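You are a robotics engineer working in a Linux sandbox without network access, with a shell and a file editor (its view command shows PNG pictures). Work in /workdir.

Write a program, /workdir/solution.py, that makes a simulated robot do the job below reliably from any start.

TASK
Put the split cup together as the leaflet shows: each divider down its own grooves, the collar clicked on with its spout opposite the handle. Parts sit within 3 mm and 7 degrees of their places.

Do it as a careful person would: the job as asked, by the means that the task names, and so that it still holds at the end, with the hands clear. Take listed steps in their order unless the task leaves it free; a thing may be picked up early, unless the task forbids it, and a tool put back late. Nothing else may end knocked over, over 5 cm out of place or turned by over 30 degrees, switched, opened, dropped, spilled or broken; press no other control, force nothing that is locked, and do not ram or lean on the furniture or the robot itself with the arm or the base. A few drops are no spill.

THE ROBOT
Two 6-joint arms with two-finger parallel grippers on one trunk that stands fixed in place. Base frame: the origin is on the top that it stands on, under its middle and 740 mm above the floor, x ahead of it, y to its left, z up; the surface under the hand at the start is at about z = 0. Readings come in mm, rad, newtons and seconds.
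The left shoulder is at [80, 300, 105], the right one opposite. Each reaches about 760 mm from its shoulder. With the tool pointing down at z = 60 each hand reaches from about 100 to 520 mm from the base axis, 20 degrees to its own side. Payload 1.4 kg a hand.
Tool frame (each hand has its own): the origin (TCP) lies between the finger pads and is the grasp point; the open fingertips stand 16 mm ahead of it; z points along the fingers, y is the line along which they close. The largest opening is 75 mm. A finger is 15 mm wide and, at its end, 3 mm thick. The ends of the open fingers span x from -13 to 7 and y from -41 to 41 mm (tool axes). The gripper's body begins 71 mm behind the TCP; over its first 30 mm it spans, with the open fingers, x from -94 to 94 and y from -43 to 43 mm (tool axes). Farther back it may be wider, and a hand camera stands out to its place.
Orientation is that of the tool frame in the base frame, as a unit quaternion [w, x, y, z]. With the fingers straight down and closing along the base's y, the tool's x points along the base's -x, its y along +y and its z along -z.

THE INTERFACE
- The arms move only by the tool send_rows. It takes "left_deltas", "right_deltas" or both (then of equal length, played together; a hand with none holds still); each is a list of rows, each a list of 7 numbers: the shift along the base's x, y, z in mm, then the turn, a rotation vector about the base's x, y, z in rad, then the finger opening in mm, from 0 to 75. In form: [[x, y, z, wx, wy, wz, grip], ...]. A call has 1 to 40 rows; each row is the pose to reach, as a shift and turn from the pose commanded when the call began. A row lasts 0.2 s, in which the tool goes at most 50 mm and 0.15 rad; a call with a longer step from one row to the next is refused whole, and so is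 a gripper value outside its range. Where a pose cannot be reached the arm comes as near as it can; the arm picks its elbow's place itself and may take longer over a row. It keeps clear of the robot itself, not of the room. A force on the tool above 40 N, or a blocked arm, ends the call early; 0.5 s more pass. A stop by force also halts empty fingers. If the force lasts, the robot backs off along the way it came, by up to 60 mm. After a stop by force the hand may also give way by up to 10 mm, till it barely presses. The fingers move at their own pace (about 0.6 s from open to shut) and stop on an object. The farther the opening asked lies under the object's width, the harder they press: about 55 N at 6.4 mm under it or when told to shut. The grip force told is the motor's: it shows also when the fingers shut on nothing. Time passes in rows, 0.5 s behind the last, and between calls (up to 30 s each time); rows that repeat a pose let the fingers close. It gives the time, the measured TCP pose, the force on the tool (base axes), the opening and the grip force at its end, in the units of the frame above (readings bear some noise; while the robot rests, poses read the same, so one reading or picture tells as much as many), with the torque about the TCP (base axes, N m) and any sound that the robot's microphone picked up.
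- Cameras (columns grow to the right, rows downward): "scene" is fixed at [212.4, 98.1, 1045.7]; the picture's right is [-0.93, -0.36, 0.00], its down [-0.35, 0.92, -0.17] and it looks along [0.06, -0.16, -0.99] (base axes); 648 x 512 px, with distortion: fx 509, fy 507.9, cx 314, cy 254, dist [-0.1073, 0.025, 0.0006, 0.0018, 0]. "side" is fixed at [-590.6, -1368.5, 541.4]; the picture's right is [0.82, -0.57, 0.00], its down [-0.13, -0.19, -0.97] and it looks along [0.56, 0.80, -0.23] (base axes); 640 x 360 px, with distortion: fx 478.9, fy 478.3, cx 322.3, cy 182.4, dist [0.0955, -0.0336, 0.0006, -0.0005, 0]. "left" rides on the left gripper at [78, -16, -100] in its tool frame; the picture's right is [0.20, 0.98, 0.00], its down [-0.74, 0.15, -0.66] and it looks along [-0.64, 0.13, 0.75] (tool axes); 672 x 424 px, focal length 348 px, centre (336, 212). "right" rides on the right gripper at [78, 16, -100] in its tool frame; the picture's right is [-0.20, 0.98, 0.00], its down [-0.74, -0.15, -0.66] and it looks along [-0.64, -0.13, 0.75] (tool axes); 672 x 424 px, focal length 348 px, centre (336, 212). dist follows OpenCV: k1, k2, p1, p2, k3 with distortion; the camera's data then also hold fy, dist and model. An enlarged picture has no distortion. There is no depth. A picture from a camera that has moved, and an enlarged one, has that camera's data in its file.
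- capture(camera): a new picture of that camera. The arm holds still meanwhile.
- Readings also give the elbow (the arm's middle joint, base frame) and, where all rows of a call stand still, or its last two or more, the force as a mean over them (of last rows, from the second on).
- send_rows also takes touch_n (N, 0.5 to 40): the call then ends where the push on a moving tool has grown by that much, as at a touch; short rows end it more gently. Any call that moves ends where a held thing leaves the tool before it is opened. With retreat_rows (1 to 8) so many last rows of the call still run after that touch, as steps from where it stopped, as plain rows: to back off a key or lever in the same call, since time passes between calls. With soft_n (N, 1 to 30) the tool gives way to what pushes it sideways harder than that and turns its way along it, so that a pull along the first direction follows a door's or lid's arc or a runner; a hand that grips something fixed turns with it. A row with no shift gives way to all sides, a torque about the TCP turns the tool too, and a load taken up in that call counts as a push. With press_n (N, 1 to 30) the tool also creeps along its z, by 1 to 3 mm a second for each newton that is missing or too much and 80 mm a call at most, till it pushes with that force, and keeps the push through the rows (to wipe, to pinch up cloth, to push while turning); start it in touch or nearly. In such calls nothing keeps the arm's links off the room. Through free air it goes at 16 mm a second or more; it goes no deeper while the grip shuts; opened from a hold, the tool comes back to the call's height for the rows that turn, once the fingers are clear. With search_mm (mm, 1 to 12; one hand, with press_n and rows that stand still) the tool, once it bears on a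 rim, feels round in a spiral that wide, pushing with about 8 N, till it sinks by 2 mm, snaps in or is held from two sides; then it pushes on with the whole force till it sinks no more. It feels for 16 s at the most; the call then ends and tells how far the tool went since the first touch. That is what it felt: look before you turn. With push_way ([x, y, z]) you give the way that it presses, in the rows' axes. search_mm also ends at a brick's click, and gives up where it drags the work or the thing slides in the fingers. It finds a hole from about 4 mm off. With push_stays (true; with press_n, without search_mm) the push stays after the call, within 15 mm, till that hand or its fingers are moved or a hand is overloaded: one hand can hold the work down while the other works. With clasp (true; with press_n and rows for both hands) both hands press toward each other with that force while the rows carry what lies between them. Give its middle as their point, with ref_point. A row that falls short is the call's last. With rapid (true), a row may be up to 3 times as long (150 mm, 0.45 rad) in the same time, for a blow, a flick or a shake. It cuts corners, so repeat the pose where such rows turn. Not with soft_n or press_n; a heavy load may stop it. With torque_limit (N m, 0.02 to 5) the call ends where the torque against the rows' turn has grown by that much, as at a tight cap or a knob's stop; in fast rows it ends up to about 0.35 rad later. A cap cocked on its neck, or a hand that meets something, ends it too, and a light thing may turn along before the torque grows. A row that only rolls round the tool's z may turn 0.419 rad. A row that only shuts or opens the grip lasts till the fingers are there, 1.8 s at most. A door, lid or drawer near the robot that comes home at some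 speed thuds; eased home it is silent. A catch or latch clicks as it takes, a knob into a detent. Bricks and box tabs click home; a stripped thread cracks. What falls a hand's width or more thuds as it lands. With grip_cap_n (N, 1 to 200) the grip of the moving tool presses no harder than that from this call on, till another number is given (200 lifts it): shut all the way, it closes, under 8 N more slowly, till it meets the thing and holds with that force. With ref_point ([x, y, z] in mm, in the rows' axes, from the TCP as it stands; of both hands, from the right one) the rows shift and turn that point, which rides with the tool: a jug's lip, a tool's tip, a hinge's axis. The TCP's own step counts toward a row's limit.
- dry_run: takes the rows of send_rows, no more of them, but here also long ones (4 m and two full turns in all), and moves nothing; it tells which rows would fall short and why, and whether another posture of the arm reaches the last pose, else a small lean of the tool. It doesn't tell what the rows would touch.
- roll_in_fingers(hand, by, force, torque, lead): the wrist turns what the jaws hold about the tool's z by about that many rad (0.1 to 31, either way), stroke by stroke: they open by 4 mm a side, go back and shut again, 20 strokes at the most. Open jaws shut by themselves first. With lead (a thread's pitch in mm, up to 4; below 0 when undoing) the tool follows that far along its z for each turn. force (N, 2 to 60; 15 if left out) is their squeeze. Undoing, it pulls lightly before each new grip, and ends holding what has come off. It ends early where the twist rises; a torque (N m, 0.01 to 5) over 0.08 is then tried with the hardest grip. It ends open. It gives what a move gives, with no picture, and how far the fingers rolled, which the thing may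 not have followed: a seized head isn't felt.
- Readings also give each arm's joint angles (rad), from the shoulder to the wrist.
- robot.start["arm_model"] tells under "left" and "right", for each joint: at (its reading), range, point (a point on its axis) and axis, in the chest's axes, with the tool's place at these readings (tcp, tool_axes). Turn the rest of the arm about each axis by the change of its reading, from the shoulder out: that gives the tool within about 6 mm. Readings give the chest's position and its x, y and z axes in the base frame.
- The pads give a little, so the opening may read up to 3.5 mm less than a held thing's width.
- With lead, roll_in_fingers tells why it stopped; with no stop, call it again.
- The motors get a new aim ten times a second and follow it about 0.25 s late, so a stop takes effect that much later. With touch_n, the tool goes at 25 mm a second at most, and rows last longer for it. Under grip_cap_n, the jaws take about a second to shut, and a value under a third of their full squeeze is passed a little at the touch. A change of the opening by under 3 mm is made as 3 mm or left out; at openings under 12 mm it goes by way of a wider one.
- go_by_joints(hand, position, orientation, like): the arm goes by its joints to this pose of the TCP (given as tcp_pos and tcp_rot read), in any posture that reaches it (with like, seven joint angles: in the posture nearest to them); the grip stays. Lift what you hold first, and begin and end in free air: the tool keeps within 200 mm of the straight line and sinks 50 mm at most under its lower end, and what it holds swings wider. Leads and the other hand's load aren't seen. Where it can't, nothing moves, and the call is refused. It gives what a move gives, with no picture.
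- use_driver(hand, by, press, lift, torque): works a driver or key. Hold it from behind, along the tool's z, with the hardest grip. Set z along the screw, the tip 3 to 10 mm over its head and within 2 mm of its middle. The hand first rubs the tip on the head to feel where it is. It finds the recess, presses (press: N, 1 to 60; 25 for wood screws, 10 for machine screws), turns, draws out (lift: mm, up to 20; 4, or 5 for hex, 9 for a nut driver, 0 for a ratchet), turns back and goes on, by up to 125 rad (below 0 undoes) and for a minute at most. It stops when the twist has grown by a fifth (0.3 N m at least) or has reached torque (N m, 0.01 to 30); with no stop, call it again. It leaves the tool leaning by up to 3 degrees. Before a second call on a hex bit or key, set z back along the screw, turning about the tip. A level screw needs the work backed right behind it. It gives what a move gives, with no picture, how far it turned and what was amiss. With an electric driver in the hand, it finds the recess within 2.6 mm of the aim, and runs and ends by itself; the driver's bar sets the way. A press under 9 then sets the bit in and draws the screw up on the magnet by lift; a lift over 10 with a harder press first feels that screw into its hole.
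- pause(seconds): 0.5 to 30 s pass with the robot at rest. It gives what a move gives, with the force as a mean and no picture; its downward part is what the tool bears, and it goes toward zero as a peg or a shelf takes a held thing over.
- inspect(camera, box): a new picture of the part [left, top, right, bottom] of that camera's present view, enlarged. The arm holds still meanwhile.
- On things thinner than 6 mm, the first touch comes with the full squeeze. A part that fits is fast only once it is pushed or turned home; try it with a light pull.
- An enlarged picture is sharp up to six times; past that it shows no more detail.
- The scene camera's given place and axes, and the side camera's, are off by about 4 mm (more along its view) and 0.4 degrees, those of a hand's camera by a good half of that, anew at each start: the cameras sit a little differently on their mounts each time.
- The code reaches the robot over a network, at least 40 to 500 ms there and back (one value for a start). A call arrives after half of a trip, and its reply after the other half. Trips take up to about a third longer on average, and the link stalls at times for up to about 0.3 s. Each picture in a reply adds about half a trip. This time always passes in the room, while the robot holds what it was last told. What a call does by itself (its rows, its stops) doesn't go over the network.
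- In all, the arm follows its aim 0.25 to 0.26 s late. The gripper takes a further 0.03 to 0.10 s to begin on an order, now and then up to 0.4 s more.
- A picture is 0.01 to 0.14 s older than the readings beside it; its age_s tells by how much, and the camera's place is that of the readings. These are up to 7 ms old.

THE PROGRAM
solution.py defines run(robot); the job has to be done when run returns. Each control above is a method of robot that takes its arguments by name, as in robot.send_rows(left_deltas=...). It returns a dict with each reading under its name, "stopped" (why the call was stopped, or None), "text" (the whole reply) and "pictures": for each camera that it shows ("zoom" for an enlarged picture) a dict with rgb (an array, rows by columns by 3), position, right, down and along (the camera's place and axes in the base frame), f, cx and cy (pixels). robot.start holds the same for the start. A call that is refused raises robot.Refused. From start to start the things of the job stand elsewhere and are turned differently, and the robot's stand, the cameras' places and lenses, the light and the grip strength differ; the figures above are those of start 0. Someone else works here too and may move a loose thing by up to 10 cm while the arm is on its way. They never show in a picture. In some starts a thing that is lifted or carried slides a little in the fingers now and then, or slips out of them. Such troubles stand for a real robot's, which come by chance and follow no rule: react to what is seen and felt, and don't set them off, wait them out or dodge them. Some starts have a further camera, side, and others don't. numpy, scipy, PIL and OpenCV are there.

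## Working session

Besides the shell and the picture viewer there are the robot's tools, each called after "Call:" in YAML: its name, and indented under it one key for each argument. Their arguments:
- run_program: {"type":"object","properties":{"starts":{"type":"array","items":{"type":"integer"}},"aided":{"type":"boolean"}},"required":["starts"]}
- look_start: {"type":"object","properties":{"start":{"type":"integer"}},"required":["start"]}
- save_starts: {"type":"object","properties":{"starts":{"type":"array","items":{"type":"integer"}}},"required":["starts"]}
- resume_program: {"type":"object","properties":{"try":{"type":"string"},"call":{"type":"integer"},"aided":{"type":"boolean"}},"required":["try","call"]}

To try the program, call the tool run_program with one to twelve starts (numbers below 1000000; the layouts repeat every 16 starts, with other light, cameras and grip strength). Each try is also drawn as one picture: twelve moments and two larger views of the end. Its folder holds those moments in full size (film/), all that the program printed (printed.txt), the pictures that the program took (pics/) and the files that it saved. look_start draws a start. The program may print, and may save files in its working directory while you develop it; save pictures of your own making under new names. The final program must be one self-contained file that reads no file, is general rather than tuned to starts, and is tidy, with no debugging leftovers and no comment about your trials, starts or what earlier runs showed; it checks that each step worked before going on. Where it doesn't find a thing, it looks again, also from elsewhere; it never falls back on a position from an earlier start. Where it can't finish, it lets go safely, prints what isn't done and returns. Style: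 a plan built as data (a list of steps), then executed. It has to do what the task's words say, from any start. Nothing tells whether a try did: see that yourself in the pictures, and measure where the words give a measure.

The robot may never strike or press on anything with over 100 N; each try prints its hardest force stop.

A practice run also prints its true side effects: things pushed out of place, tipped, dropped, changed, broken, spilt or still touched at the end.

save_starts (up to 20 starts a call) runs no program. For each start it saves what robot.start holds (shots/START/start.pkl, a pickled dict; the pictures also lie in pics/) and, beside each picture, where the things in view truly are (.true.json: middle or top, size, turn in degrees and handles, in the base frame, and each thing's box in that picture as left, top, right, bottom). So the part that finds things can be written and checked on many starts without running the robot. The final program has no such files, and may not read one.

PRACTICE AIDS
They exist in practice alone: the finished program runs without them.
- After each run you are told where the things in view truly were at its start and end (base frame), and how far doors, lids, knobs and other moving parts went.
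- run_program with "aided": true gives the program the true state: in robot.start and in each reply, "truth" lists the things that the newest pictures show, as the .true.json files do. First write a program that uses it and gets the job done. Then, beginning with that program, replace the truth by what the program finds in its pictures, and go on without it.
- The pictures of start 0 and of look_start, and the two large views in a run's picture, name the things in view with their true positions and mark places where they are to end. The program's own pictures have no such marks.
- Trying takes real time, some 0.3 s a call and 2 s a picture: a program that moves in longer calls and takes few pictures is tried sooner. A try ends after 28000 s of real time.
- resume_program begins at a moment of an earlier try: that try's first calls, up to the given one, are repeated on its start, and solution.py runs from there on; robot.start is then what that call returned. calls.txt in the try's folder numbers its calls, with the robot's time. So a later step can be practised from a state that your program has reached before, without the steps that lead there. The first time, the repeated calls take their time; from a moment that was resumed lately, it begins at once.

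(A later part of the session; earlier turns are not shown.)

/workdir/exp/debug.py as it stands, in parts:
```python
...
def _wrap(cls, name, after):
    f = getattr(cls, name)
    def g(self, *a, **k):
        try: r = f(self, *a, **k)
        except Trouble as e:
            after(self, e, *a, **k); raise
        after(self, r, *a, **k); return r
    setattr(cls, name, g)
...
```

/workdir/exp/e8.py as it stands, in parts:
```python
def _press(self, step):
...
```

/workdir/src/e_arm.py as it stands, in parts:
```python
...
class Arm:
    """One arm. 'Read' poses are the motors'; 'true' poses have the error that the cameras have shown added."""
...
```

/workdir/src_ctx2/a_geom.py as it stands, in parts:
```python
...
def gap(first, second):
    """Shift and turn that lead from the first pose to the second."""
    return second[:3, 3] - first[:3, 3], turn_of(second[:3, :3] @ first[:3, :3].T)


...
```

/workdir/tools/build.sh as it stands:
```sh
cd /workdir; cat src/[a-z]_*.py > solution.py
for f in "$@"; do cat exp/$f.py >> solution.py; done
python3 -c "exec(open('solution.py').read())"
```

```bash
cd /workdir; cat exp/debug.py; cat tools/dev.py; cat tools/plan_test.py; ls exp runs
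```

```text
# ================================================================ DEBUG (not part of the final file)
import pickle, time, traceback
np.set_printoptions(precision=1, suppress=True, linewidth=200)
DBG = dict(n=0, truth={}, rec=[], calls=0, t0=time.time())
def _show(T): return f"{T[:3,3]} y{np.degrees(yaw_of(T)):.1f} t{np.degrees([T[0,2],T[1,2]])}"
def _draw(view, items):
    im = view.rgb[:, :, ::-1].copy()
    for k, (sh, T, cov) in enumerate(items):
        _, px, n = outline(view, sh, T, cov)
        for p in px[::2]:
            cv2.circle(im, tuple((p * 16).astype(int)), 10, [(0, 255, 255), (0, 255, 0), (255, 0, 255)][k % 3], -1, cv2.LINE_AA, 4)
    return im
class _Robot:
    Refused = None
    def __init__(s, r): s.r = r; s.start = r.start; s.Refused = r.Refused
    def __getattr__(s, name):
        f = getattr(s.r, name)
        def g(**kw):
            rep = f(**kw); DBG['calls'] += 1
            if name == 'send_rows' and (rep['stopped'] or 'reach' in rep['text'] or rep.get('heard')):
                print(f"   #{DBG['calls']} !!", ' / '.join(l for l in rep['text'].split('\n') if not l.startswith(('left', 'right', 'chest', 'clock', 'stops so')))[:200])
            if name == 'dry_run' and 'short' in rep['text']: print('   dry:', rep['text'][:200])
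            if 'truth' in rep: DBG['truth'] = rep['truth']
            return rep
        return g
def _wrap(cls, name, after):
    f = getattr(cls, name)
    def g(self, *a, **k):
        try: r = f(self, *a, **k)
        except Trouble as e:
            after(self, e, *a, **k); raise
        after(self, r, *a, **k); return r
    setattr(cls, name, g)
_last = {}
def _spy(name):
    f = globals()[name]
    def g(view, shape, *a, **k):
        r = f(view, shape, *a, **k); _last['fit'] = (view, shape, r); return r
    globals()[name] = g
for _n in ('fit', 'sighted', 'standing'): _spy(_n)
def _pic(self, r, arm, *a, **k):
    r.call = DBG['calls']
_wrap(Bench, 'picture', _pic)
def _find(self, r, name, view, arm=None):
    t = self.things[name]; print(f"#{DBG['calls']} find {name} {r} last share {_last['fit'][2][1]:.2f}", _show(t.frame) if r else '')
_wrap(Bench, 'find', _find)
_wrap(Bench, 'read_rack', lambda s, r, *a: print('rack:', [(t.name[:9], int(t.offset[1, 3]), round(float(np.degrees(t.offset[1, 2])), 1)) for t in s.things.values() if t.carrier is s.things['rack']]))
_tb = Bench.take_bearings
def _take_bearings(self, arm, thing, view):
    f0, t0, still = arm.frame, thing.frame, arm.way_since_learning() < .005
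    try: _tb(self, arm, thing, view)
    finally:
        d, w = gap(t0, thing.frame) if still else gap(f0, arm.frame)
        if not still: view.frame = arm.frame @ inv(f0) @ view.frame
        if not still or np.abs(d).max() > 0.5 or _last['fit'][2][1] < 0.6: print(f"  #{view.call} {arm.side} sees {thing.name} share {_last['fit'][2][1]:.2f} {'thing moved' if still else 'hand off'} {d} {np.degrees(w)}")
        view.items = [(self.whole(thing), thing.frame, self.covers(thing))]
        cv2.imwrite(f'o{view.call:03d}.jpg', _draw(view, view.items))
        DBG['rec'].append(dict(kind='bearings', call=view.call, side=arm.side, thing=thing.name, frame=thing.frame, view=view.frame, read=arm.read, true=arm.frame, joints=arm.joints))
Bench.take_bearings = _take_bearings
_wrap(Worker, 'views_of', lambda s, r, *a: _last.update(views=r))
def _gh(self, r, arm, part, base, *a):
    if isinstance(r, Lost): return
    views = _last['views']
    print(f"  held {part.name[:10]} x{len(views)} share {_last['fit'][2][1]:.2f} tool-in-part {inv(part.offset)[:3,3]} pitch {np.degrees(np.arccos(-inv(part.offset)[2,2])):.1f} w {arm.width} F {arm.force} REL {_show(inv(base.frame)@part.frame)}", _true_rel(part, base))
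    for v in views:
        cv2.imwrite(f'o{v.call:03d}.jpg', _draw(v, getattr(v, 'items', []) + [(part.shape, part.frame if not isinstance(r, Exception) else _last['fit'][2][0], self.bench.covers(part))]))
    DBG['rec'].append(dict(kind='held', calls=[v.call for v in views], part=part.name, frame=part.frame, views=[v.frame for v in views], hand=arm.frame, width=arm.width, side=arm.side, things={n: t.frame for n, t in self.bench.things.items() if t.offset is not None}))
_wrap(Worker, 'gauge', _gh)
def _cs(self, r, arm, part, base):
    print('  SEATED', part.name, r, _true_rel(part, base))
    if not isinstance(r, Exception):
        v = _last['views'][0]; cv2.imwrite(f'o{v.call:03d}.jpg', _draw(v, [(part.shape, _last['fit'][2][0], self.bench.covers(part))]))
        DBG['rec'].append(dict(kind='seated', calls=[v.call], part=part.name, views=[v.frame], hands=[(a.frame, a.width) for a in self.room.arms], things={n: t.frame for n, t in self.bench.things.items() if t.offset is not None}))
_wrap(Worker, 'check_seated', _cs)
_wrap(Arm, 'press', lambda s, r, f: print('  press', s.side, r))
def _true_rel(part, base):
    T = DBG['truth']; T = T.get('things', []) if isinstance(T, dict) else T
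    if not T: return ''
    def best(th):
        c = apply(th.frame, th.shape.middle); key = th.name.split()[-1]
        L = [t for t in T if key == t['name'].split()[-1]]
        return (min(L, key=lambda t: np.linalg.norm(t['centre'] - c)), c) if L else (None, c)
    (p, cp), (b, cb) = best(part), best(base)
    if p is None or b is None: return ''
    return f"ERR {cp - cb - np.array(p['centre']) + b['centre']} yaw {np.degrees(wrap(2*(yaw_of(part.frame)-yaw_of(base.frame)-np.radians(p['yaw']-b['yaw'])))/2):.1f} tilts {p['tilt']},{b['tilt']}"
_miss = Worker.miss
def _miss2(part, seat, h):
    r = _miss(part, seat, h); print(f"    #{DBG['calls']} at {h}: aside {r[0]:.1f} above {r[1]:.1f} {(inv(seat)@part.frame)[:2,3]}"); return r
Worker.miss = staticmethod(_miss2)
_wrap(Room, 'travel', lambda s, r, arm, end: print(f"  #{DBG['calls']} travel {arm.side} -> {arm.frame[:3,3]} off {gap(arm.read, arm.tools(end)[0])[0] if end is not None else None} {r or ''}"))
for _n in ('choose', 'onward'): _wrap(Planner, _n, lambda s, r, part, *a: print(f"#{DBG['calls']} t={time.time()-DBG['t0']:.0f} CHOOSE {part.name}:", r if isinstance(r, Exception) else f"{r[0].arm.side} lee {r[0].leeway:.0f} w {r[0].grasp.width} pitch {np.degrees(np.arccos(-r[0].grasp.frame[2,2])):.0f} bearing {np.degrees(bearing_of(r[0].grasp.frame)):.0f} final {r[1]} to {_show(r[0].frame)}"))
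def _snap(worker, k):
    b = worker.bench; st = dict(b.robot.start)
    st['pictures'] = {n: {**p, 'rgb': p['rgb'].shape} for n, p in st['pictures'].items()}; st.pop('truth', None)
    key = lambda c: None if c is None else c.name if isinstance(c, Thing) else b.arms.index(c)
    pickle.dump(dict(start=st, step=k, calls=DBG['calls'], things={n: (key(t.carrier), t.offset) for n, t in b.things.items()},
        arms=[{n: v for n, v in vars(a).items() if n not in ('robot', 'camera')} for a in b.arms]), open(f"state_{k}_{DBG['calls']}.pkl", 'wb'))
def _hook(k, step):
    def action(worker, st):
        _snap(worker, k); print(f"#{DBG['calls']} ===== STEP {k} {step.action.__name__} {step.part}"); step.action(worker, st)
    return step._replace(action=action)
PLAN[:] = [_hook(k, st) for k, st in enumerate(PLAN)]
RESUME = None
def _resume(robot):
    import base64; S = pickle.loads(base64.b64decode(RESUME))
    for p in S['start']['pictures'].values(): p['rgb'] = np.zeros(p['rgb'], np.uint8)
    robot.start = S['start']; DBG['calls'] = S['calls']; del PLAN[:S['step']]
    def restore(b, *a):
        for n, (c, o) in S['things'].items():
            b.things[n].offset = o; b.things[n].carrier = None if c is None else b.things[c] if isinstance(c, str) else b.arms[c]
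        for arm, d in zip(b.arms, S['arms']): vars(arm).update(d)
        Bench.survey = survey
    survey = Bench.survey; Bench.draw_back = lambda s: None; Bench.survey = restore
_run = run
def run(robot):
    robot = _Robot(robot)
    if RESUME: _resume(robot)
    try: _run(robot)
    except Exception: traceback.print_exc(file=__import__('sys').stdout)
    print(f"END calls {DBG['calls']} t={time.time()-DBG['t0']:.0f}")
    pickle.dump(DBG['rec'], open('rec.pkl', 'wb'))
import glob,json,pickle,os,time
for f in sorted(glob.glob('/workdir/src/[a-z]_*.py')): exec(compile(open(f).read(),f,'exec'))
np.set_printoptions(precision=2,suppress=True,linewidth=200)
def loadpic(f):
    f=f[:-4] if f.endswith('.png') else f
    d=json.load(open(f+'.json')); d['rgb']=cv2.imread(f+'.png')[:,:,::-1].copy(); return d
def V(f): return View(loadpic(f))
def draw(view,items,s=1,crop=None,covers=(),gamma=1):
    im=view.rgb[:,:,::-1].copy()
    if gamma!=1: im=(255*(im/255.)**gamma).astype(np.uint8)
    im=cv2.resize(im,None,fx=s,fy=s,interpolation=cv2.INTER_CUBIC)
    cols=[(0,255,255),(255,0,255),(0,255,0),(255,255,0),(0,0,255)]
    for k,(sh,T) in enumerate(items):
        _,px,n=outline(view,sh,T,covers)
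        for p,m in zip((px+.5)*s-.5,n):
            t=np.array([m[1],-m[0]])*1.2
            cv2.line(im,tuple(((p-t)*16).astype(int)),tuple(((p+t)*16).astype(int)),cols[k%5],1,cv2.LINE_AA,4)
    if crop is not None: im=im[int(crop[1]*s):int(crop[3]*s),int(crop[0]*s):int(crop[2]*s)]
    return im
def grid(ims,out,cols=2):
    h=max(i.shape[0] for i in ims);w=max(i.shape[1] for i in ims);r=(len(ims)+cols-1)//cols
    M=np.zeros((h*r,w*cols,3),np.uint8)
    for k,i in enumerate(ims): M[k//cols*h:k//cols*h+i.shape[0],k%cols*w:k%cols*w+i.shape[1]]=i
    cv2.imwrite(out,M)
def show(T): return f"{T[:3,3]} yaw {np.degrees(yaw_of(T)):.2f} tilt {np.degrees([T[0,2],T[1,2]])}"
def locate(view,shape,T,reach=30,rolls=(-6,-3,0,3,6),spread=(10,10,10,.06,.06,.06),covers=()):
    m=apply(T,shape.middle)
    res=search(view,shape,[rolled(view,T,m,np.radians(a)) for a in rolls],reach,covers)
    out=[fit([view],shape,swung(view,f,a,b),spread,covers) for s,f,a,b in res]
    return max(out,key=lambda o:o[1])
def shapefit(build,P,free,groups,blur=(1,.5,.3,.2),spacing=2.0,covers=lambda g:(),psig=1.0,plain=False):
    """build(P)->(pieces,lines,fillers); groups: list of [views,T]"""
    P=dict(P);P0=dict(P)
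    for width in blur:
        pcs,lines,fil=build(P); sh=Shape(pcs,lines,fil,spacing)
        def verts(Q):
            a,b,_=build(Q); return np.vstack([*a,*b])
        V0=verts(P); E=[];o=0
        for pc in pcs:
            pc=np.asarray(pc,float)
            for e in hull_edges(pc): E.append([o+np.abs(pc-x).sum(1).argmin() for x in e])
            o+=len(pc)
        for l in lines:
            E+=[[o+k,o+k+1] for k in range(len(l)-1)];o+=len(l)
        E=np.array(E);A=V0[E[:,0]];D=V0[E[:,1]]-A
        t=(((sh.points[:,None]-A)*D).sum(2)/np.maximum((D*D).sum(1),1e-9)).clip(0,1)
        k=np.linalg.norm(A+t[...,None]*D-sh.points[:,None],axis=2).argmin(1);t=t[np.arange(len(k)),k][:,None]
        dV=np.array([(verts({**P,n:P[n]+.01})-V0)*100 for n in free]); dP=dV[:,E[k,0]]*(1-t)+dV[:,E[k,1]]*t
        F=[]
        for gi,g in enumerate(groups):
            for v in g[0]:
                seen,px,n=outline(v,sh,g[1],covers(g))
                if len(seen)<8: continue
                sg=max(width*v.scale(apply(g[1],sh.middle)),.7); pr=profiles(v,px,n,int(3*sg+4));of_,st_=edges_across(pr);fs=filled_sides(v,sh,g[1],seen);F.append((gi,v,seen,px,n,sg,of_,st_*(paint_match(pr,*fs)*(fs[0]^fs[1])[:,None] if plain else 1)))
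        x=np.zeros(len(free));N=len(free)+6*len(groups)
        for it in range(10):
            H=np.eye(N)*1e-2;b=np.zeros(N);H[:len(free),:len(free)]+=np.eye(len(free))/psig**2
            b[:len(free)]=(np.array([P0[n]-P[n] for n in free])-x)/psig**2;sc=[]
            pts=sh.points+np.tensordot(x,dP,1)
            for gi,v,seen,px,n,sg,off,st in F:
                T=groups[gi][1];X=apply(T,pts[seen]);now=v.project(X);m=apply(T,sh.middle)
                ms=off-((now-px)*n).sum(1)[:,None];w=st*np.exp(-.5*(ms/sg)**2);tot=w.sum(1);tr=tot/(tot+.1);miss=(w*ms).sum(1)/np.maximum(tot,1e-9)
                r=np.stack([((v.project(X+.01*a)-now)*n).sum(1)*100 for a in np.eye(3)],1)
                J=np.zeros((len(seen),N));J[:,:len(free)]=((dP[:,seen]@T[:3,:3].T)*r).sum(2).T
                J[:,len(free)+6*gi:len(free)+6*gi+6]=np.c_[r,np.cross(X-m,r)]
                W=J*(tr/(2*sg*sg))[:,None];H+=W.T@J;b+=W.T@miss;sc.append(tr.mean())
            for gi,g in enumerate(groups):
                if len(g)>2 and g[2] is not None:
                    i=len(free)+6*gi;H[i:i+6,i:i+6]+=np.diag(1/np.square(g[2]))*30
            s=np.linalg.solve(H,b);x+=s[:len(free)]
            for gi,g in enumerate(groups):
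                d=s[len(free)+6*gi:][:6];m=apply(g[1],sh.middle);g[1]=pose(m+d[:3],turn(d[3:]))@pose(-m)@g[1]
        for n,d in zip(free,x):P[n]+=d
    sd=np.sqrt(np.diag(np.linalg.inv(H)))
    print(' '.join(f"{n}={P[n]:.2f}({s:.2f})" for n,s in zip(free,sd)));print(np.array(sc))
    return P
def ray(v,px):
    f=(np.array(px,float)-v.centre)/v.focal; return v.eye,unit(v.frame[:3,:3]@np.r_[f,1])
def tri(rays):
    A=sum(np.eye(3)-np.outer(d,d) for o,d in rays);b=sum((np.eye(3)-np.outer(d,d))@o for o,d in rays)
    p=np.linalg.solve(A,b);return p,np.array([np.linalg.norm(np.cross(p-o,d)) for o,d in rays])
def tcp(r,h):
    q=r[h+'_tcp_rot'];return pose(r[h+'_tcp_pos'],Rotation.from_quat([*q[1:],q[0]]).as_matrix())
def onplane(v,px,T,axis,val):
    o,d=ray(v,px);o=apply(inv(T),o);d=T[:3,:3].T@d;return o+d*(val-o[axis])/d[axis]
def truth_of(n):
    T={}
    for f in glob.glob(f'/workdir/shots/{n%16}/pics/000_*.true.json'):
        for t in json.load(open(f))['things']:
            P=upright(*t['centre'][:2],t['foot_top_z'][0],np.radians(t['yaw']))
            if 'collar' in t['name']: P=P@pose((-11.3,0,0))
            if t['name']=='split cup': P=P@pose((7.5,0,0))
            T[t['name'].split()[-1] if 'divider' not in t['name'] else t['name']+str(t['centre'][0])]=P
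    return T
def survey_pics(n):
    d=glob.glob(f'/workdir/runs/00[89]_start{n}')[0]
    return V(sorted(glob.glob(d+'/pics/*scene.png'))[-1]),[V(f) for f in sorted(glob.glob(d+'/pics/*zoom.png'))]
class Fake:
    def __init__(s,n): s.start=pickle.load(open(f'/workdir/shots/{n%16}/start.pkl','rb'))
def parked0(arm,heading,reach=190,z=215):
    return arm.posture(pose((*(arm.base+reach*np.array([np.cos(heading),np.sin(heading)])),z),hand_axes(heading,np.radians(25))))
def fake_bench(n):
    b=Bench(Fake(n));T=truth_of(n)
    for a in b.arms: a.joints=a.posture(parked(a,PARKING[a.side]));a.read=a.tools(a.joints)[0]
    ds=sorted([k for k in T if 'divider' in k],key=lambda k:T[k][0,3])
    b.things['rack'].put(upright(*np.mean([T[k][:2,3] for k in ds],0),0,yaw_of(T[ds[0]])))
    for k in ('leaflet','collar','handle','cup'): b.things[k].put(T[k])
    b.things['holder'].put(flattened(T['comb']));b.things['comb'].put(T['comb'],b.things['holder'])
    for k,nm in zip(ds,('first pink','second pink','first teal','purple','second teal')): b.things[nm+' divider'].put(T[k],b.things['rack'])
    return b
def rec(run): return pickle.load(open(f'/workdir/runs/{run}/rec.pkl','rb'))
def runview(run,call,frame=None):
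    d=f'/workdir/runs/{run}';L=[l.split() for l in open(d+'/calls.txt')]
    pics=sorted(f for f in glob.glob(d+'/pics/*.png') if not os.path.basename(f).startswith('000'))
    C=[int(l[0]) for l in L if l[-1] in('inspect','capture')];k=C.index(call)-len(C)
    v=V(pics[k])
    if frame is not None: v.frame=frame
    return v
exec(open('/workdir/tools/dev.py').read())
import sys
for n in map(int,sys.argv[1:]):
    b=fake_bench(n);w=Planner(b.room);print('start',n)
    for st in PLAN:
        part,base=b.things[st.part],b.things[st.base];t0=time.time()
        if st.action is Worker.click_on:
            if n<2: print('   press',[f'{x.arm.side[0]}{x.leeway:.0f} p{np.degrees(np.arccos(-x.grasp.frame[2,2])):.0f} {x.grasp.frame[:2,3].round()}' for x in w.presses(part)][::4],f'{time.time()-t0:.1f}s')
            continue
        seats=[base.frame@st.seat@upright(0,0,0,np.radians(a)) for a in HANDLING[part.name].turns]
        o=''
        try:
            for k in range(3):
                (lee,arm,G,tg),fin=w.choose(part,seats);g=G.frame;o+=f' [{lee:.0f}] w{G.width}'
                o+=f" {arm.side} p{np.degrees(np.arccos(-g[2,2])):.0f} b{np.degrees(yaw_of(g@pose(axes=DOWN))):.0f} "+('' if fin else f"{tg[:2,3].round()} {np.degrees(yaw_of(tg)):.0f} ;")
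                part.put(tg,base if fin else None)
                if fin: break
            H=HANDLING[part.name];ob=b.room.partner(arm)
            q=w.lookout(ob,apply(tg,(0,0,H.heights[1])),tg@g,w.postures(arm,tg@g,H.heights[0]))
            if q is not None: c=ob.tools(q)[0]@ob.mount;o+=f" eye {c[:3,3].round()}"
        except Trouble as e: o+=str(e);part.put(seats[0],base)
        if n<2 or 'divider' not in st.part and (st.part!='comb' or n==6): print('  ',st.part,o,f'{time.time()-t0:.1f}s')
exp:
base.py
debug.py
e1.py
e2.py
e3.py
e4.py
e5.py
e6.py
e7.py
e8.py
kin.py

runs:
001_start0
003_start4
004_start4
005_start0
006_start0
006_start16
007_start1
007_start8
008_start16
008_start17
008_start18
008_start19
008_start20
008_start21
008_start22
008_start23
009_start24
009_start25
009_start26
009_start27
009_start28
009_start29
009_start30
009_start31
010_start0
011_start0
012_start32
013_start32
014_start0
015_start0
016_start0
017_start0
018_start0
```

```bash
cd /workdir; head -60 runs/018_start0/printed.txt | cut -c1-250; ls runs/018_start0 | head -60; sed -n 240,275p runs/018_start0/calls.txt | cut -c1-200
```

```text
#243 ===== STEP 7 click_on collar
  #245 travel right -> [301.3 -76.5 163.8] off [ 0.1  0.1 -1. ] 
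  #246 right sees cup share 0.64 hand off [ 0.8 -2.6 -4.3] [ 1.  -0.6  0.3]
  press right False
  #258 travel right -> [ 109.4 -484.   216.5] off [-0.1  0.4 -1.7] 
  #260 travel left -> [290.  -26.3 161.9] off [ 1.1 -0.4 -2. ] 
  #261 left sees cup share 0.57 hand off [ 1.4 -4.7 -1.1] [ 1.3  0.3 -0.2]
   #269 !! heard: snap
  press left True
#271 ===== STEP 8 fit_part comb
#271 t=54 CHOOSE comb: right lee 11 w 5 pitch 12 bearing 90 final True to [ 340.4 -115.7   98.8] y-89.2 t[-0. -0.]
  #273 travel right -> [ 281.  -356.5   87. ] off [0.6 0.9 0.9] 
  #274 right sees holder share 0.87 hand off [-0.3 -1.6  6.1] [-1.3  0.4  0.2]
  #282 travel left -> [242.   52.7 227.5] off [-0.5  1.2  1. ] 
  #283 left sees collar share 0.78 hand off [-3.7  6.6  0.9] [-1.7 -0.5  0.3]
  #285 travel right -> [ 338.8 -113.6  171.3] off [-0.2 -1.5  0.8] 
  #287 right sees collar share 0.78 hand off [ 1.4  0.4 -2.7] [ 0.8 -0.1  0.3]
  held comb x2 share 0.84 tool-in-part [-1.5 -0.6 31. ] pitch 13.2 w 4.0 F [-0.4 -0.7 -0.9] REL [60.6 -0.1 52.8] y0.4 t[1.2 1.3] ERR [ 0.9 -0.4 -0.3] yaw -0.6 tilts 2,0
    #290 at 19: aside 0.7 above 0.2 [-1.3 -0.2]
  #292 right sees collar share 0.78 hand off [-0.8  1.7  0. ] [-0.3  0.2  0.2]
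  held comb x2 share 0.70 tool-in-part [-1.8 -0.4 31.4] pitch 12.2 w 4.0 F [3.2 2.3 2.3] REL [59.6 -0.6 32.9] y-0.3 t[-1.  -0.5] ERR [ 0.8  0.1 -0.2] yaw -1.3 tilts 0,0
    #294 at 19: aside 1.5 above -0.1 [-2.4 -0.6]
    #295 at 19: aside 0.2 above -1.5 [0.3 0. ]
  #297 right sees collar share 0.78 hand off [ 0.3 -0.4 -0.5] [ 0.1 -0.1  0.1]
  held comb x2 share 0.70 tool-in-part [-1.7  0.  30.7] pitch 12.0 w 4.0 F [2.4 2.6 0.9] REL [62.9  0.1 31.8] y-0.0 t[-0.7 -0.4] ERR [ 0.7 -0.2 -0.3] yaw -1.0 tilts 1,0
    #299 at 19: aside 0.5 above -1.2 [0.9 0.1]
  #302 right sees collar share 0.78 hand off [-0.2  0.3  0.6] [-0.2  0.2 -0.1]
  held comb x2 share 0.67 tool-in-part [-1.6 -0.6 31.5] pitch 11.9 w 4.0 F [2.4 2.2 2.7] REL [62.8  0.2 20.5] y0.0 t[-0.7  0.1] ERR [ 0.9 -0.1  0.5] yaw -1.0 tilts 2,0
    #304 at 7: aside 0.5 above -0.5 [0.8 0.2]
    #305 at 0: aside 0.5 above 0.4 [0.6 0.4]
  #309 right sees collar share 0.84 hand off [ 0.5 -1.5 -0.1] [ 0.1  0.  -0.2]
  SEATED comb (array([-0.1,  0.1, -0.1]), np.float64(0.7416224668770732)) ERR [ 0.7  0.5 -0.1] yaw -1.0 tilts 0,0
  #313 travel left -> [194.  432.7 216.7] off [ 0.4  1.6 -1.7] 
  #315 travel right -> [ 110.  -483.5  216.2] off [-0.7 -0.  -1.4] 
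END calls 315 t=126
calls.txt
film
film.png
o246.jpg
o261.jpg
o274.jpg
o283.jpg
o286.jpg
o287.jpg
o288.jpg
o289.jpg
o291.jpg
o292.jpg
o293.jpg
o294.jpg
o296.jpg
o297.jpg
o298.jpg
o299.jpg
o301.jpg
o302.jpg
o303.jpg
o304.jpg
o308.jpg
o309.jpg
o310.jpg
pics
printed.txt
rec.pkl
solution.py
state_7_243.pkl
state_8_271.pkl
240 353.0 s inspect
241 354.3 s inspect
242 355.9 s send_rows
243 358.0 s send_rows
244 359.5 s dry_run
245 361.9 s send_rows
246 362.1 s inspect
247 365.4 s send_rows
248 367.6 s send_rows
249 369.1 s send_rows
250 370.5 s send_rows
251 371.9 s send_rows
252 373.4 s send_rows
253 374.8 s send_rows
254 376.2 s send_rows
255 378.1 s send_rows
256 379.3 s send_rows
257 379.7 s dry_run
258 384.9 s send_rows
259 385.1 s dry_run
260 386.7 s send_rows
261 386.9 s inspect
262 390.6 s send_rows
263 392.9 s send_rows
264 394.3 s send_rows
265 395.8 s send_rows
266 397.2 s send_rows
267 398.6 s send_rows
268 400.1 s send_rows
269 401.5 s send_rows
270 403.3 s send_rows
271 404.6 s send_rows
272 405.1 s dry_run
273 410.8 s send_rows
274 410.9 s inspect
275 412.6 s send_rows
```

```bash
cd /workdir; sh tools/build.sh debug; cp -r src src_ctx3; python3 - <<'E'
import json,glob
d=json.load(open(glob.glob('/workdir/shots/0/pics/000_scene.true.json')[0]))
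print(json.dumps(d)[:2500])
E
```

```text
{"time_s": 0.0, "things": [{"name": "purple divider", "centre": [399.0, 180.0, 62.0], "size": [98.0, 3.0, 108.0], "yaw": -90.0, "tilt": 2, "foot_top_z": [8.0, 116.0], "box": [192, 322, 220, 373]}, {"name": "teal divider", "centre": [357.0, 180.0, 62.0], "size": [91.0, 3.0, 108.0], "yaw": -90.0, "tilt": 2, "foot_top_z": [8.0, 116.0], "box": [214, 333, 238, 380]}, {"name": "teal divider", "centre": [441.0, 180.0, 62.0], "size": [91.0, 3.0, 108.0], "yaw": -90.0, "tilt": 2, "foot_top_z": [8.0, 116.0], "box": [172, 316, 200, 363]}, {"name": "pink divider", "centre": [273.0, 180.0, 62.0], "size": [69.0, 3.0, 108.0], "yaw": -90.0, "tilt": 2, "foot_top_z": [8.0, 116.0], "box": [258, 353, 276, 391]}, {"name": "pink divider", "centre": [315.0, 180.0, 62.0], "size": [69.0, 3.0, 108.0], "yaw": -90.0, "tilt": 2, "foot_top_z": [8.0, 116.0], "box": [237, 346, 256, 382]}, {"name": "black handle", "centre": [428.0, -196.0, 32.0], "size": [56.0, 24.0, 63.0], "yaw": -55.0, "tilt": 0, "foot_top_z": [0.0, 63.0], "box": [256, 153, 274, 189]}, {"name": "flow comb", "centre": [278.0, -350.0, 24.0], "size": [5.0, 39.0, 32.0], "yaw": 0.0, "tilt": 0, "foot_top_z": [8.0, 40.0], "box": [354, 121, 363, 143]}, {"name": "spout collar", "centre": [524.0, -347.0, 14.0], "size": [158.0, 116.0, 28.0], "yaw": -130.0, "tilt": 0, "foot_top_z": [0.0, 28.0], "box": [218, 79, 273, 128]}, {"name": "split cup", "centre": [338.0, -52.0, 48.0], "size": [121.0, 106.0, 95.0], "yaw": -90.0, "tilt": 0, "foot_top_z": [0.0, 95.0], "box": [252, 213, 309, 281]}, {"name": "cup leaflet", "centre": [652.0, 13.0, 133.0], "size": [420.0, 193.0, 265.0], "yaw": -90.0, "tilt": 0, "foot_top_z": [0.0, 265.0], "box": [-5, 71, 214, 339]}]}
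```

```bash
cd /workdir; python3 - <<'E'
s=open('exp/debug.py').read()
s=s.replace("_wrap(Arm, 'press', lambda s, r, f: print('  press', s.side, r))","""_press = Arm.press
def _press2(self, *a, **k):
    send = self.send; f0 = self.read; log = []
    def spy(aims, **kw):
        r = send(aims, **kw); log.append(f"{gap(f0, self.read)[0]} F{self.force}"); return r
    self.send = spy
    try: r = _press(self, *a, **k)
    finally: del self.send
    print('  press', self.side, r, *log, sep='\\n      '); return r
Arm.press = _press2""")
open('exp/debug.py','w').write(s)
E
sh tools/build.sh debug
```

```text
(no output)
```

Call:
run_program:
  starts: [33,34,35,36]
  aided: true

```text
start 33: the program ran to its end; ended at 273 s after 170 calls; force stops 0; side effects: sc divider4 is still touched; picture: runs/019_start33/film.png
truly, at the start (base frame, mm): purple divider middle [225.0, 56.0, 62.0], turned -45.0 degrees; teal divider middle [196.0, 26.0, 62.0], turned -45.0 degrees; teal divider middle [255.0, 85.0, 62.0], turned -45.0 degrees; pink divider middle [136.0, -34.0, 62.0], turned -45.0 degrees; pink divider middle [166.0, -4.0, 62.0], turned -45.0 degrees; black handle middle [266.0, -409.0, 32.0], turned -154.0 degrees; flow comb middle [515.0, -404.0, 24.0], turned 45.0 degrees; spout collar middle [662.0, -343.0, 14.0], turned 96.0 degrees; cup leaflet middle [536.0, 67.0, 133.0], turned -46.0 degrees; split cup middle [347.0, -152.0, 48.0], turned -45.0 degrees
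truly, at the end (base frame, mm): purple divider middle [350.0, -159.0, 59.0], turned -47.0 degrees; teal divider middle [363.0, -147.0, 59.0], turned -47.0 degrees; teal divider middle [337.0, -170.0, 59.0], turned -47.0 degrees; pink divider middle [375.0, -135.0, 59.0], turned -47.0 degrees; pink divider middle [183.0, 425.0, 170.0], turned 45.0 degrees; black handle middle [266.0, -409.0, 32.0], turned -154.0 degrees; flow comb middle [515.0, -404.0, 24.0], turned 45.0 degrees; spout collar middle [662.0, -343.0, 14.0], turned 96.0 degrees; split cup middle [345.0, -153.0, 48.0], turned -47.0 degrees
2    0. ] y95.5 t[-0.  0.]
#161 find handle True last share 0.84 [ 264.5 -415.8   -0. ] y-154.4 t[-0.  0.]
#162 find cup True last share 0.86 [ 351.5 -163.8    0. ] y-47.3 t[0. 0.]
#162 ===== STEP 4 fit_part second pink divider
#162 t=433 CHOOSE second pink divider: the second pink divider cannot be brought to its place
Trying again: the second pink divider cannot be brought to its place.
#163 find leaflet True last share 0.88 [539.5  66.   -0. ] y-46.7 t[0. 0.]
#164 find collar True last share 0.82 [ 666.2 -362.2    0. ] y95.5 t[-0.  0.]
#165 find handle True last share 0.84 [ 264.4 -415.8   -0. ] y-154.4 t[-0.  0.]
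#166 find cup True last share 0.86 [ 351.5 -163.8    0. ] y-47.3 t[0. 0.]
#166 ===== STEP 4 fit_part second pink divider
#166 t=443 CHOOSE second pink divider: the second pink divider cannot be brought to its place
Trying again: the second pink divider cannot be brought to its place.
#167 find leaflet True last share 0.87 [539.5  66.   -0. ] y-46.7 t[0. 0.]
#168 find collar True last share 0.82 [ 666.2 -362.2    0. ] y95.5 t[-0.  0.]
#169 find handle True last share 0.84 [ 264.4 -415.8   -0. ] y-154.4 t[-0.  0.]
#170 find cup True last share 0.86 [ 351.5 -163.8    0. ] y-47.3 t[0. 0.]
#170 ===== STEP 4 fit_part second pink divider
#170 t=454 CHOOSE second pink divider: the second pink divider cannot be brought to its place
Traceback (most recent call last):
  File "solution.py", line 1680, in run
    try: _run(robot)
         ~~~~^^^^^^^
  File "solution.py", line 1548, in run
    worker.carry_out(step)
    ~~~~~~~~~~~~~~~~^^^^^^
  File "solution.py", line 1515, in carry_out
    return step.action(self, step)
           ~~~~~~~~~~~^^^^^^^^^^^^
  File "solution.py", line 1662, in action
    _snap(worker, k); print(f"#{DBG['calls']} ===== STEP {k} {step.action.__name__} {step.part}"); step.action(worker, st)
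                                                                                                   ~~~~~~~~~~~^^^^^^^^^^^^
  File "solution.py", line 1466, in fit_part
    self.way, final = self.planner.onward(part, seats, self.way) if held else self.planner.choose(part, seats)
                      ~~~~~~~~~~~~~~~~~~~^^^^^^^^^^^^^^^^^^^^^^^
  File "solution.py", line 1582, in g
    try: r = f(self, *a, **k)
             ~^^^^^^^^^^^^^^^
  File "solution.py", line 1246, in onward
    raise Trouble(f'the {part.name} cannot be brought to its place')
<run_path>.Trouble: the second pink divider cannot be brought to its place
END calls 170 t=454

start 34: the program ran to its end; ended at 650 s after 392 calls; force stops 0; side effects: none; picture: runs/019_start34/film.png
truly, at the start (base frame, mm): purple divider middle [399.0, 180.0, 62.0], turned -90.0 degrees; teal divider middle [357.0, 180.0, 62.0], turned -90.0 degrees; teal divider middle [441.0, 180.0, 62.0], turned -90.0 degrees; pink divider middle [273.0, 180.0, 62.0], turned -90.0 degrees; pink divider middle [315.0, 180.0, 62.0], turned -90.0 degrees; black handle middle [453.0, -101.0, 32.0], turned 11.0 degrees; flow comb middle [278.0, -350.0, 24.0], turned 0.0 degrees; spout collar middle [401.0, -370.0, 14.0], turned 54.0 degrees; split cup middle [338.0, -52.0, 48.0], turned -90.0 degrees; cup leaflet middle [610.0, -64.0, 133.0], turned -90.0 degrees
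truly, at the end (base frame, mm): purple divider middle [337.0, -61.0, 59.0], turned -90.0 degrees; teal divider middle [321.0, -59.0, 59.0], turned -90.0 degrees; teal divider middle [354.0, -60.0, 59.0], turned -90.0 degrees; pink divider middle [304.0, -59.0, 59.0], turned -90.0 degrees; pink divider middle [372.0, -59.0, 59.0], turned -90.0 degrees; black handle middle [338.0, 23.0, 51.0], turned -90.0 degrees; flow comb middle [338.0, -122.0, 115.0], turned -89.0 degrees; spout collar middle [338.0, -71.0, 99.0], turned -90.0 degrees
3 -2.4] 
  #340 travel left -> [305.7  -9.3 164.6] off [-0.8  1.7 -2.4] 
  #341 left sees cup share 0.74 hand off [2.4 4.1 5.7] [-0.8  0.  -0.3]
  #343 left sees cup share 0.75 hand off [0.3 0.3 0.1] [-0.  0.  0.]
   #348 !! heard: snap
  press
      left
      True
      [-0.1  0.7 -2.6] F[-0.6  1.8 10.8]
      [-0.6  1.3 -5.2] F[ 0.   0.8 19. ]
      [-0.2  0.3 -1.1] F[ 0.4  0.1 -0.5]
#350 ===== STEP 8 fit_part comb
#350 t=898 CHOOSE comb: right lee 11 w 5 pitch 12 bearing 90 final True to [ 332.4 -117.8   99. ] y-90.1 t[-0.  0.]
  #352 travel right -> [ 271.8 -355.2   85.4] off [ 0.6 -0.7  2.4] 
  #353 right sees holder share 0.87 hand off [ 3.2 -5.5  2.9] [-0.3 -1.1 -0.2]
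  #359 travel left -> [232.9  51.1 226.3] off [1.3 1.2 2.1] 
  #360 left sees collar share 0.79 hand off [-0.3  0.2 -1.2] [-0.1 -0.2 -0.1]
  #362 travel right -> [ 331.8 -115.4  171.5] off [ 0.3 -0.3 -1. ] 
  #364 right sees collar share 0.80 hand off [-0.4  1.8 -3.4] [ 0.5  0.5 -0.3]
  held comb x2 share 0.85 tool-in-part [-1.8  0.3 29.3] pitch 12.7 w 4.2 F [-3.4 -3.5 -3.5] REL [59.1 -2.2 53.8] y-1.1 t[1.1 1.5] ERR [ 1.1 -0.8 -0.2] yaw -0.1 tilts 2,0
    #367 at 19: aside 1.7 above 0.7 [2.7 0.8]
  #369 right sees collar share 0.79 hand off [-0.2  1.2 -1. ] [-0.1  0.   0.3]
  held comb x2 share 0.73 tool-in-part [-1.8  0.2 28.4] pitch 12.3 w 4.2 F [2.3 3.  1.9] REL [63.7  0.9 33.6] y-0.0 t[-0.9  0.1] ERR [ 0.8 -0.9 -0.4] yaw -1.0 tilts 1,0
    #371 at 19: aside 1.3 above 0.6 [1.7 0.9]
    #372 at 19: aside 0.7 above -0.9 [1.2 0.1]
  #374 right sees collar share 0.79 hand off [0.  0.3 0.6] [-0.1  0.2 -0.1]
  held comb x2 share 0.74 tool-in-part [-1.9  0.2 28.6] pitch 11.3 w 4.2 F [2.2 3.1 1.6] REL [63.4  0.3 32.6] y-0.5 t[-0.9 -1. ] ERR [ 0.9 -0.6  0.5] yaw -1.5 tilts 0,0
    #376 at 19: aside 0.9 above -0.4 [1.4 0.3]
  #379 right sees collar share 0.79 hand off [ 0.4 -0.   0.8] [-0.1  0.  -0.1]
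  held comb x2 share 0.69 tool-in-part [-2.1  0.2 28.6] pitch 11.1 w 4.2 F [0.7 2.2 2.3] REL [63.1  0.4 21.6] y-0.2 t[-0.3 -0.5] ERR [ 1.2 -0.5  0.6] yaw -1.2 tilts 1,0
    #381 at 7: aside 0.8 above 0.6 [1.1 0.4]
    #382 at 0: aside 0.4 above 1.1 [0.6 0.2]
  #386 right sees collar share 0.85 hand off [ 0.  -0.8 -0.2] [ 0.2  0.  -0. ]
  SEATED comb (array([-0.3,  0.6,  0.2]), np.float64(0.6717670603649951)) ERR [ 0.1  0.5 -0. ] yaw -1.0 tilts 0,0
  #390 travel left -> [192.5 431.5 213.3] off [1.7 3.  1.7] 
  #392 travel right -> [ 110.1 -481.4  215.6] off [-1.  -2.1 -0.6] 
END calls 392 t=988

start 35: the program ran to its end; ended at 284 s after 221 calls; force stops 0; side effects: sc handle is still touched; picture: runs/019_start35/film.png
truly, at the start (base frame, mm): purple divider middle [399.0, 180.0, 62.0], turned -90.0 degrees; teal divider middle [357.0, 180.0, 62.0], turned -90.0 degrees; teal divider middle [441.0, 180.0, 62.0], turned -90.0 degrees; pink divider middle [273.0, 180.0, 62.0], turned -90.0 degrees; pink divider middle [315.0, 180.0, 62.0], turned -90.0 degrees; black handle middle [469.0, -151.0, 32.0], turned 88.0 degrees; flow comb middle [278.0, -350.0, 24.0], turned 0.0 degrees; spout collar middle [405.0, -330.0, 14.0], turned 118.0 degrees; split cup middle [338.0, -52.0, 48.0], turned -90.0 degrees; cup leaflet middle [645.0, -54.0, 133.0], turned -88.0 degrees
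truly, at the end (base frame, mm): purple divider middle [338.0, -62.0, 59.0], turned -89.0 degrees; teal divider middle [354.0, -62.0, 59.0], turned -89.0 degrees; teal divider middle [321.0, -62.0, 59.0], turned -90.0 degrees; pink divider middle [371.0, -62.0, 59.0], turned -90.0 degrees; pink divider middle [304.0, -62.0, 59.0], turned -89.0 degrees; black handle middle [99.0, -455.0, 185.0], turned 105.0 degrees; flow comb middle [278.0, -350.0, 24.0], turned 0.0 degrees; spout collar middle [405.0, -330.0, 14.0], turned 118.0 degrees
short: row 23 (row 23: joint 4 at its end (1 is at the shoulder); short by 25.0 mm and 4.555 rad; another posture of the arm reaches the last pose)
   dry: right hand would fall short: row 30 (row 30: joint 4 at its end (1 is at the shoulder); short by 29.0 mm and 5.044 rad; another posture of the arm reaches the last pose)
   dry: right hand would fall short: row 31 (row 31: the arm can't take that pose from this posture; short by 19.0 mm and 5.341 rad; another posture of the arm reaches the last pose)
   dry: right hand would fall short: row 23 (row 23: joint 4 at its end (1 is at the shoulder); short by 15.0 mm and 5.306 rad; another posture of the arm reaches the last pose)
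   dry: right hand would fall short: row 33 (row 33: joint 4 at its end (1 is at the shoulder); short by 22.0 mm and 4.485 rad; another posture of the arm reaches the last pose)
   dry: right hand would fall short: row 23 (row 23: joint 4 at its end (1 is at the shoulder); short by 32.0 mm and 5.201 rad; another posture of the arm reaches the last pose)
   dry: right hand would fall short: row 21 (row 21: the arm can't take that pose from this posture; short by 36.0 mm and 5.445 rad; another posture of the arm reaches the last pose)
  #221 travel right -> [ 109.  -483.3  215.1] off [  97.9  570.1 -137.3] there is no clear way for the right arm
Traceback (most recent call last):
  File "solution.py", line 1680, in run
    try: _run(robot)
         ~~~~^^^^^^^
  File "solution.py", line 1548, in run
    worker.carry_out(step)
    ~~~~~~~~~~~~~~~~^^^^^^
  File "solution.py", line 1515, in carry_out
    return step.action(self, step)
           ~~~~~~~~~~~^^^^^^^^^^^^
  File "solution.py", line 1662, in action
    _snap(worker, k); print(f"#{DBG['calls']} ===== STEP {k} {step.action.__name__} {step.part}"); step.action(worker, st)
                                                                                                   ~~~~~~~~~~~^^^^^^^^^^^^
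  File "solution.py", line 1477, in fit_part
    self.set_down(arm, part, grasp, target)
    ~~~~~~~~~~~~~^^^^^^^^^^^^^^^^^^^^^^^^^^
  File "solution.py", line 1348, in set_down
    self.room.travel(arm, postures[-1])
    ~~~~~~~~~~~~~~~~^^^^^^^^^^^^^^^^^^^
  File "solution.py", line 1582, in g
    try: r = f(self, *a, **k)
             ~^^^^^^^^^^^^^^^
  File "solution.py", line 848, in travel
    raise Trouble(f'there is no clear way for the {arm.side} arm')
<run_path>.Trouble: there is no clear way for the right arm
END calls 221 t=465

start 36: the program ran to its end; ended at 521 s after 323 calls; force stops 0; side effects: none; picture: runs/019_start36/film.png
truly, at the start (base frame, mm): purple divider middle [399.0, 180.0, 62.0], turned -90.0 degrees; teal divider middle [357.0, 180.0, 62.0], turned -90.0 degrees; teal divider middle [441.0, 180.0, 62.0], turned -90.0 degrees; pink divider middle [273.0, 180.0, 62.0], turned -90.0 degrees; pink divider middle [315.0, 180.0, 62.0], turned -90.0 degrees; black handle middle [317.0, -167.0, 32.0], turned -66.0 degrees; flow comb middle [278.0, -350.0, 24.0], turned 0.0 degrees; spout collar middle [453.0, -368.0, 14.0], turned 177.0 degrees; split cup middle [338.0, -52.0, 48.0], turned -90.0 degrees; cup leaflet middle [593.0, 32.0, 133.0], turned -92.0 degrees
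truly, at the end (base frame, mm): purple divider middle [336.0, -59.0, 59.0], turned -89.0 degrees; teal divider middle [319.0, -60.0, 59.0], turned -89.0 degrees; teal divider middle [353.0, -60.0, 59.0], turned -89.0 degrees; pink divider middle [302.0, -60.0, 59.0], turned -89.0 degrees; pink divider middle [370.0, -60.0, 59.0], turned -89.0 degrees; black handle middle [335.0, 22.0, 51.0], turned -89.0 degrees; flow comb middle [337.0, -122.0, 115.0], turned -88.0 degrees; spout collar middle [336.0, -71.0, 99.0], turned -89.0 degrees
[-1.3 -0.2 10.2]
      [-0.8 -0.4 -3.1] F[ 0.3  1.5 19.8]
      [-0.8 -0.6 -3.7] F[-1.   0.5 21.4]
      [-1.8 -1.7 -6.1] F[-0.6  0.9 24.2]
      [-2.2 -1.5 -8.8] F[-2.3  1.3 22.9]
      [ 0.   0.1 -0.4] F[-1.8 -1.3  0.4]
  #273 travel right -> [ 109.4 -483.9  215.6] off [-0.1  0.3 -0.7] 
  #275 travel left -> [299.6  -3.7 162.6] off [-0.6 -1.1 -0.4] 
  #276 left sees cup share 0.74 hand off [ 1.8  3.7 -0.5] [-0.4  0.1 -0.4]
   #282 !! heard: snap
  press
      left
      True
      [ 0.   0.1 -1.9] F[-1.1  1.3 10. ]
      [-0.2  0.3 -4.4] F[-0.2  2.1 18.5]
      [-1.   1.7 -6.8] F[-1.2  1.1 22.5]
      [-0.7 -0.2 -1.2] F[-0.4  1.1 -0.2]
#284 ===== STEP 8 fit_part comb
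#284 t=687 CHOOSE comb: right lee 11 w 5 pitch 12 bearing 90 final True to [ 328.2 -114.6   98.9] y-89.3 t[0. 0.]
  #286 travel right -> [ 273.3 -353.4   87.6] off [-0.6  0.7  0.2] 
  #287 right sees holder share 0.87 hand off [ 3.6 -3.1  3.8] [-0.2 -0.   1.2]
  #289 right sees holder share 0.89 hand off [-0.2  0.2 -0.6] [ 0.1 -0.1 -0. ]
  #295 travel left -> [281.3  28.4 206. ] off [-0.9  1.8 -1.7] 
  #296 left sees collar share 0.77 hand off [-0.3 -0.9 -0.1] [-0.1 -0.1 -0.4]
  #298 travel right -> [ 327.9 -114.5  170.9] off [-0.7  1.2 -0.3] 
  #300 right sees collar share 0.81 hand off [-2.3 -0.2 -2.9] [ 0.6  0.1 -1.1]
  held comb x2 share 0.83 tool-in-part [-0.6 -0.1 29.7] pitch 12.8 w 4.2 F [-3.5 -4.1 -3.1] REL [62.3 -2.8 53.3] y-2.2 t[0.9 0.6] ERR [ 0.  -0.  -0.7] yaw -1.2 tilts 1,0
    #303 at 19: aside 0.2 above 0.9 [-0.3 -0. ]
  #305 right sees collar share 0.79 hand off [-1.2  1.5 -0.8] [-0.2 -0.3  0.3]
  held comb x2 share 0.73 tool-in-part [-1.2 -0.7 29.5] pitch 13.3 w 4.2 F [3.3 3.4 2.1] REL [61.2 -0.6 33.4] y-0.2 t[-1.1  0.2] ERR [ 0.  -0.4 -0.7] yaw -1.2 tilts 1,0
    #307 at 19: aside 0.8 above 0.4 [-0.8 -0.6]
  #310 right sees collar share 0.79 hand off [ 0.3 -0.   0.8] [-0.2  0.1 -0.1]
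  held comb x2 share 0.60 tool-in-part [-0.9 -0.  29.2] pitch 11.4 w 4.2 F [0.  0.9 0.2] REL [63.1  0.3 22.9] y-0.0 t[-1.7 -2.1] ERR [ 0.3 -0.1  0.8] yaw -1.0 tilts 1,0
    #312 at 7: aside 0.7 above 1.9 [1.1 0.3]
    #313 at 0: aside 0.4 above 1.1 [ 0.7 -0.1]
  #317 right sees collar share 0.85 hand off [ 0.7 -1.2 -0.3] [ 0.2  0.2 -0.2]
  SEATED comb (array([0.2, 0.1, 0.1]), np.float64(0.6731850651945627)) ERR [-0.5  0.5 -0. ] yaw -1.0 tilts 0,0
  #321 travel left -> [193.2 433.9 214.6] off [1.2 0.4 0.5] 
  #323 travel right -> [ 108.1 -482.3  215.8] off [ 1.1 -1.2 -0.9] 
END calls 323 t=762
```

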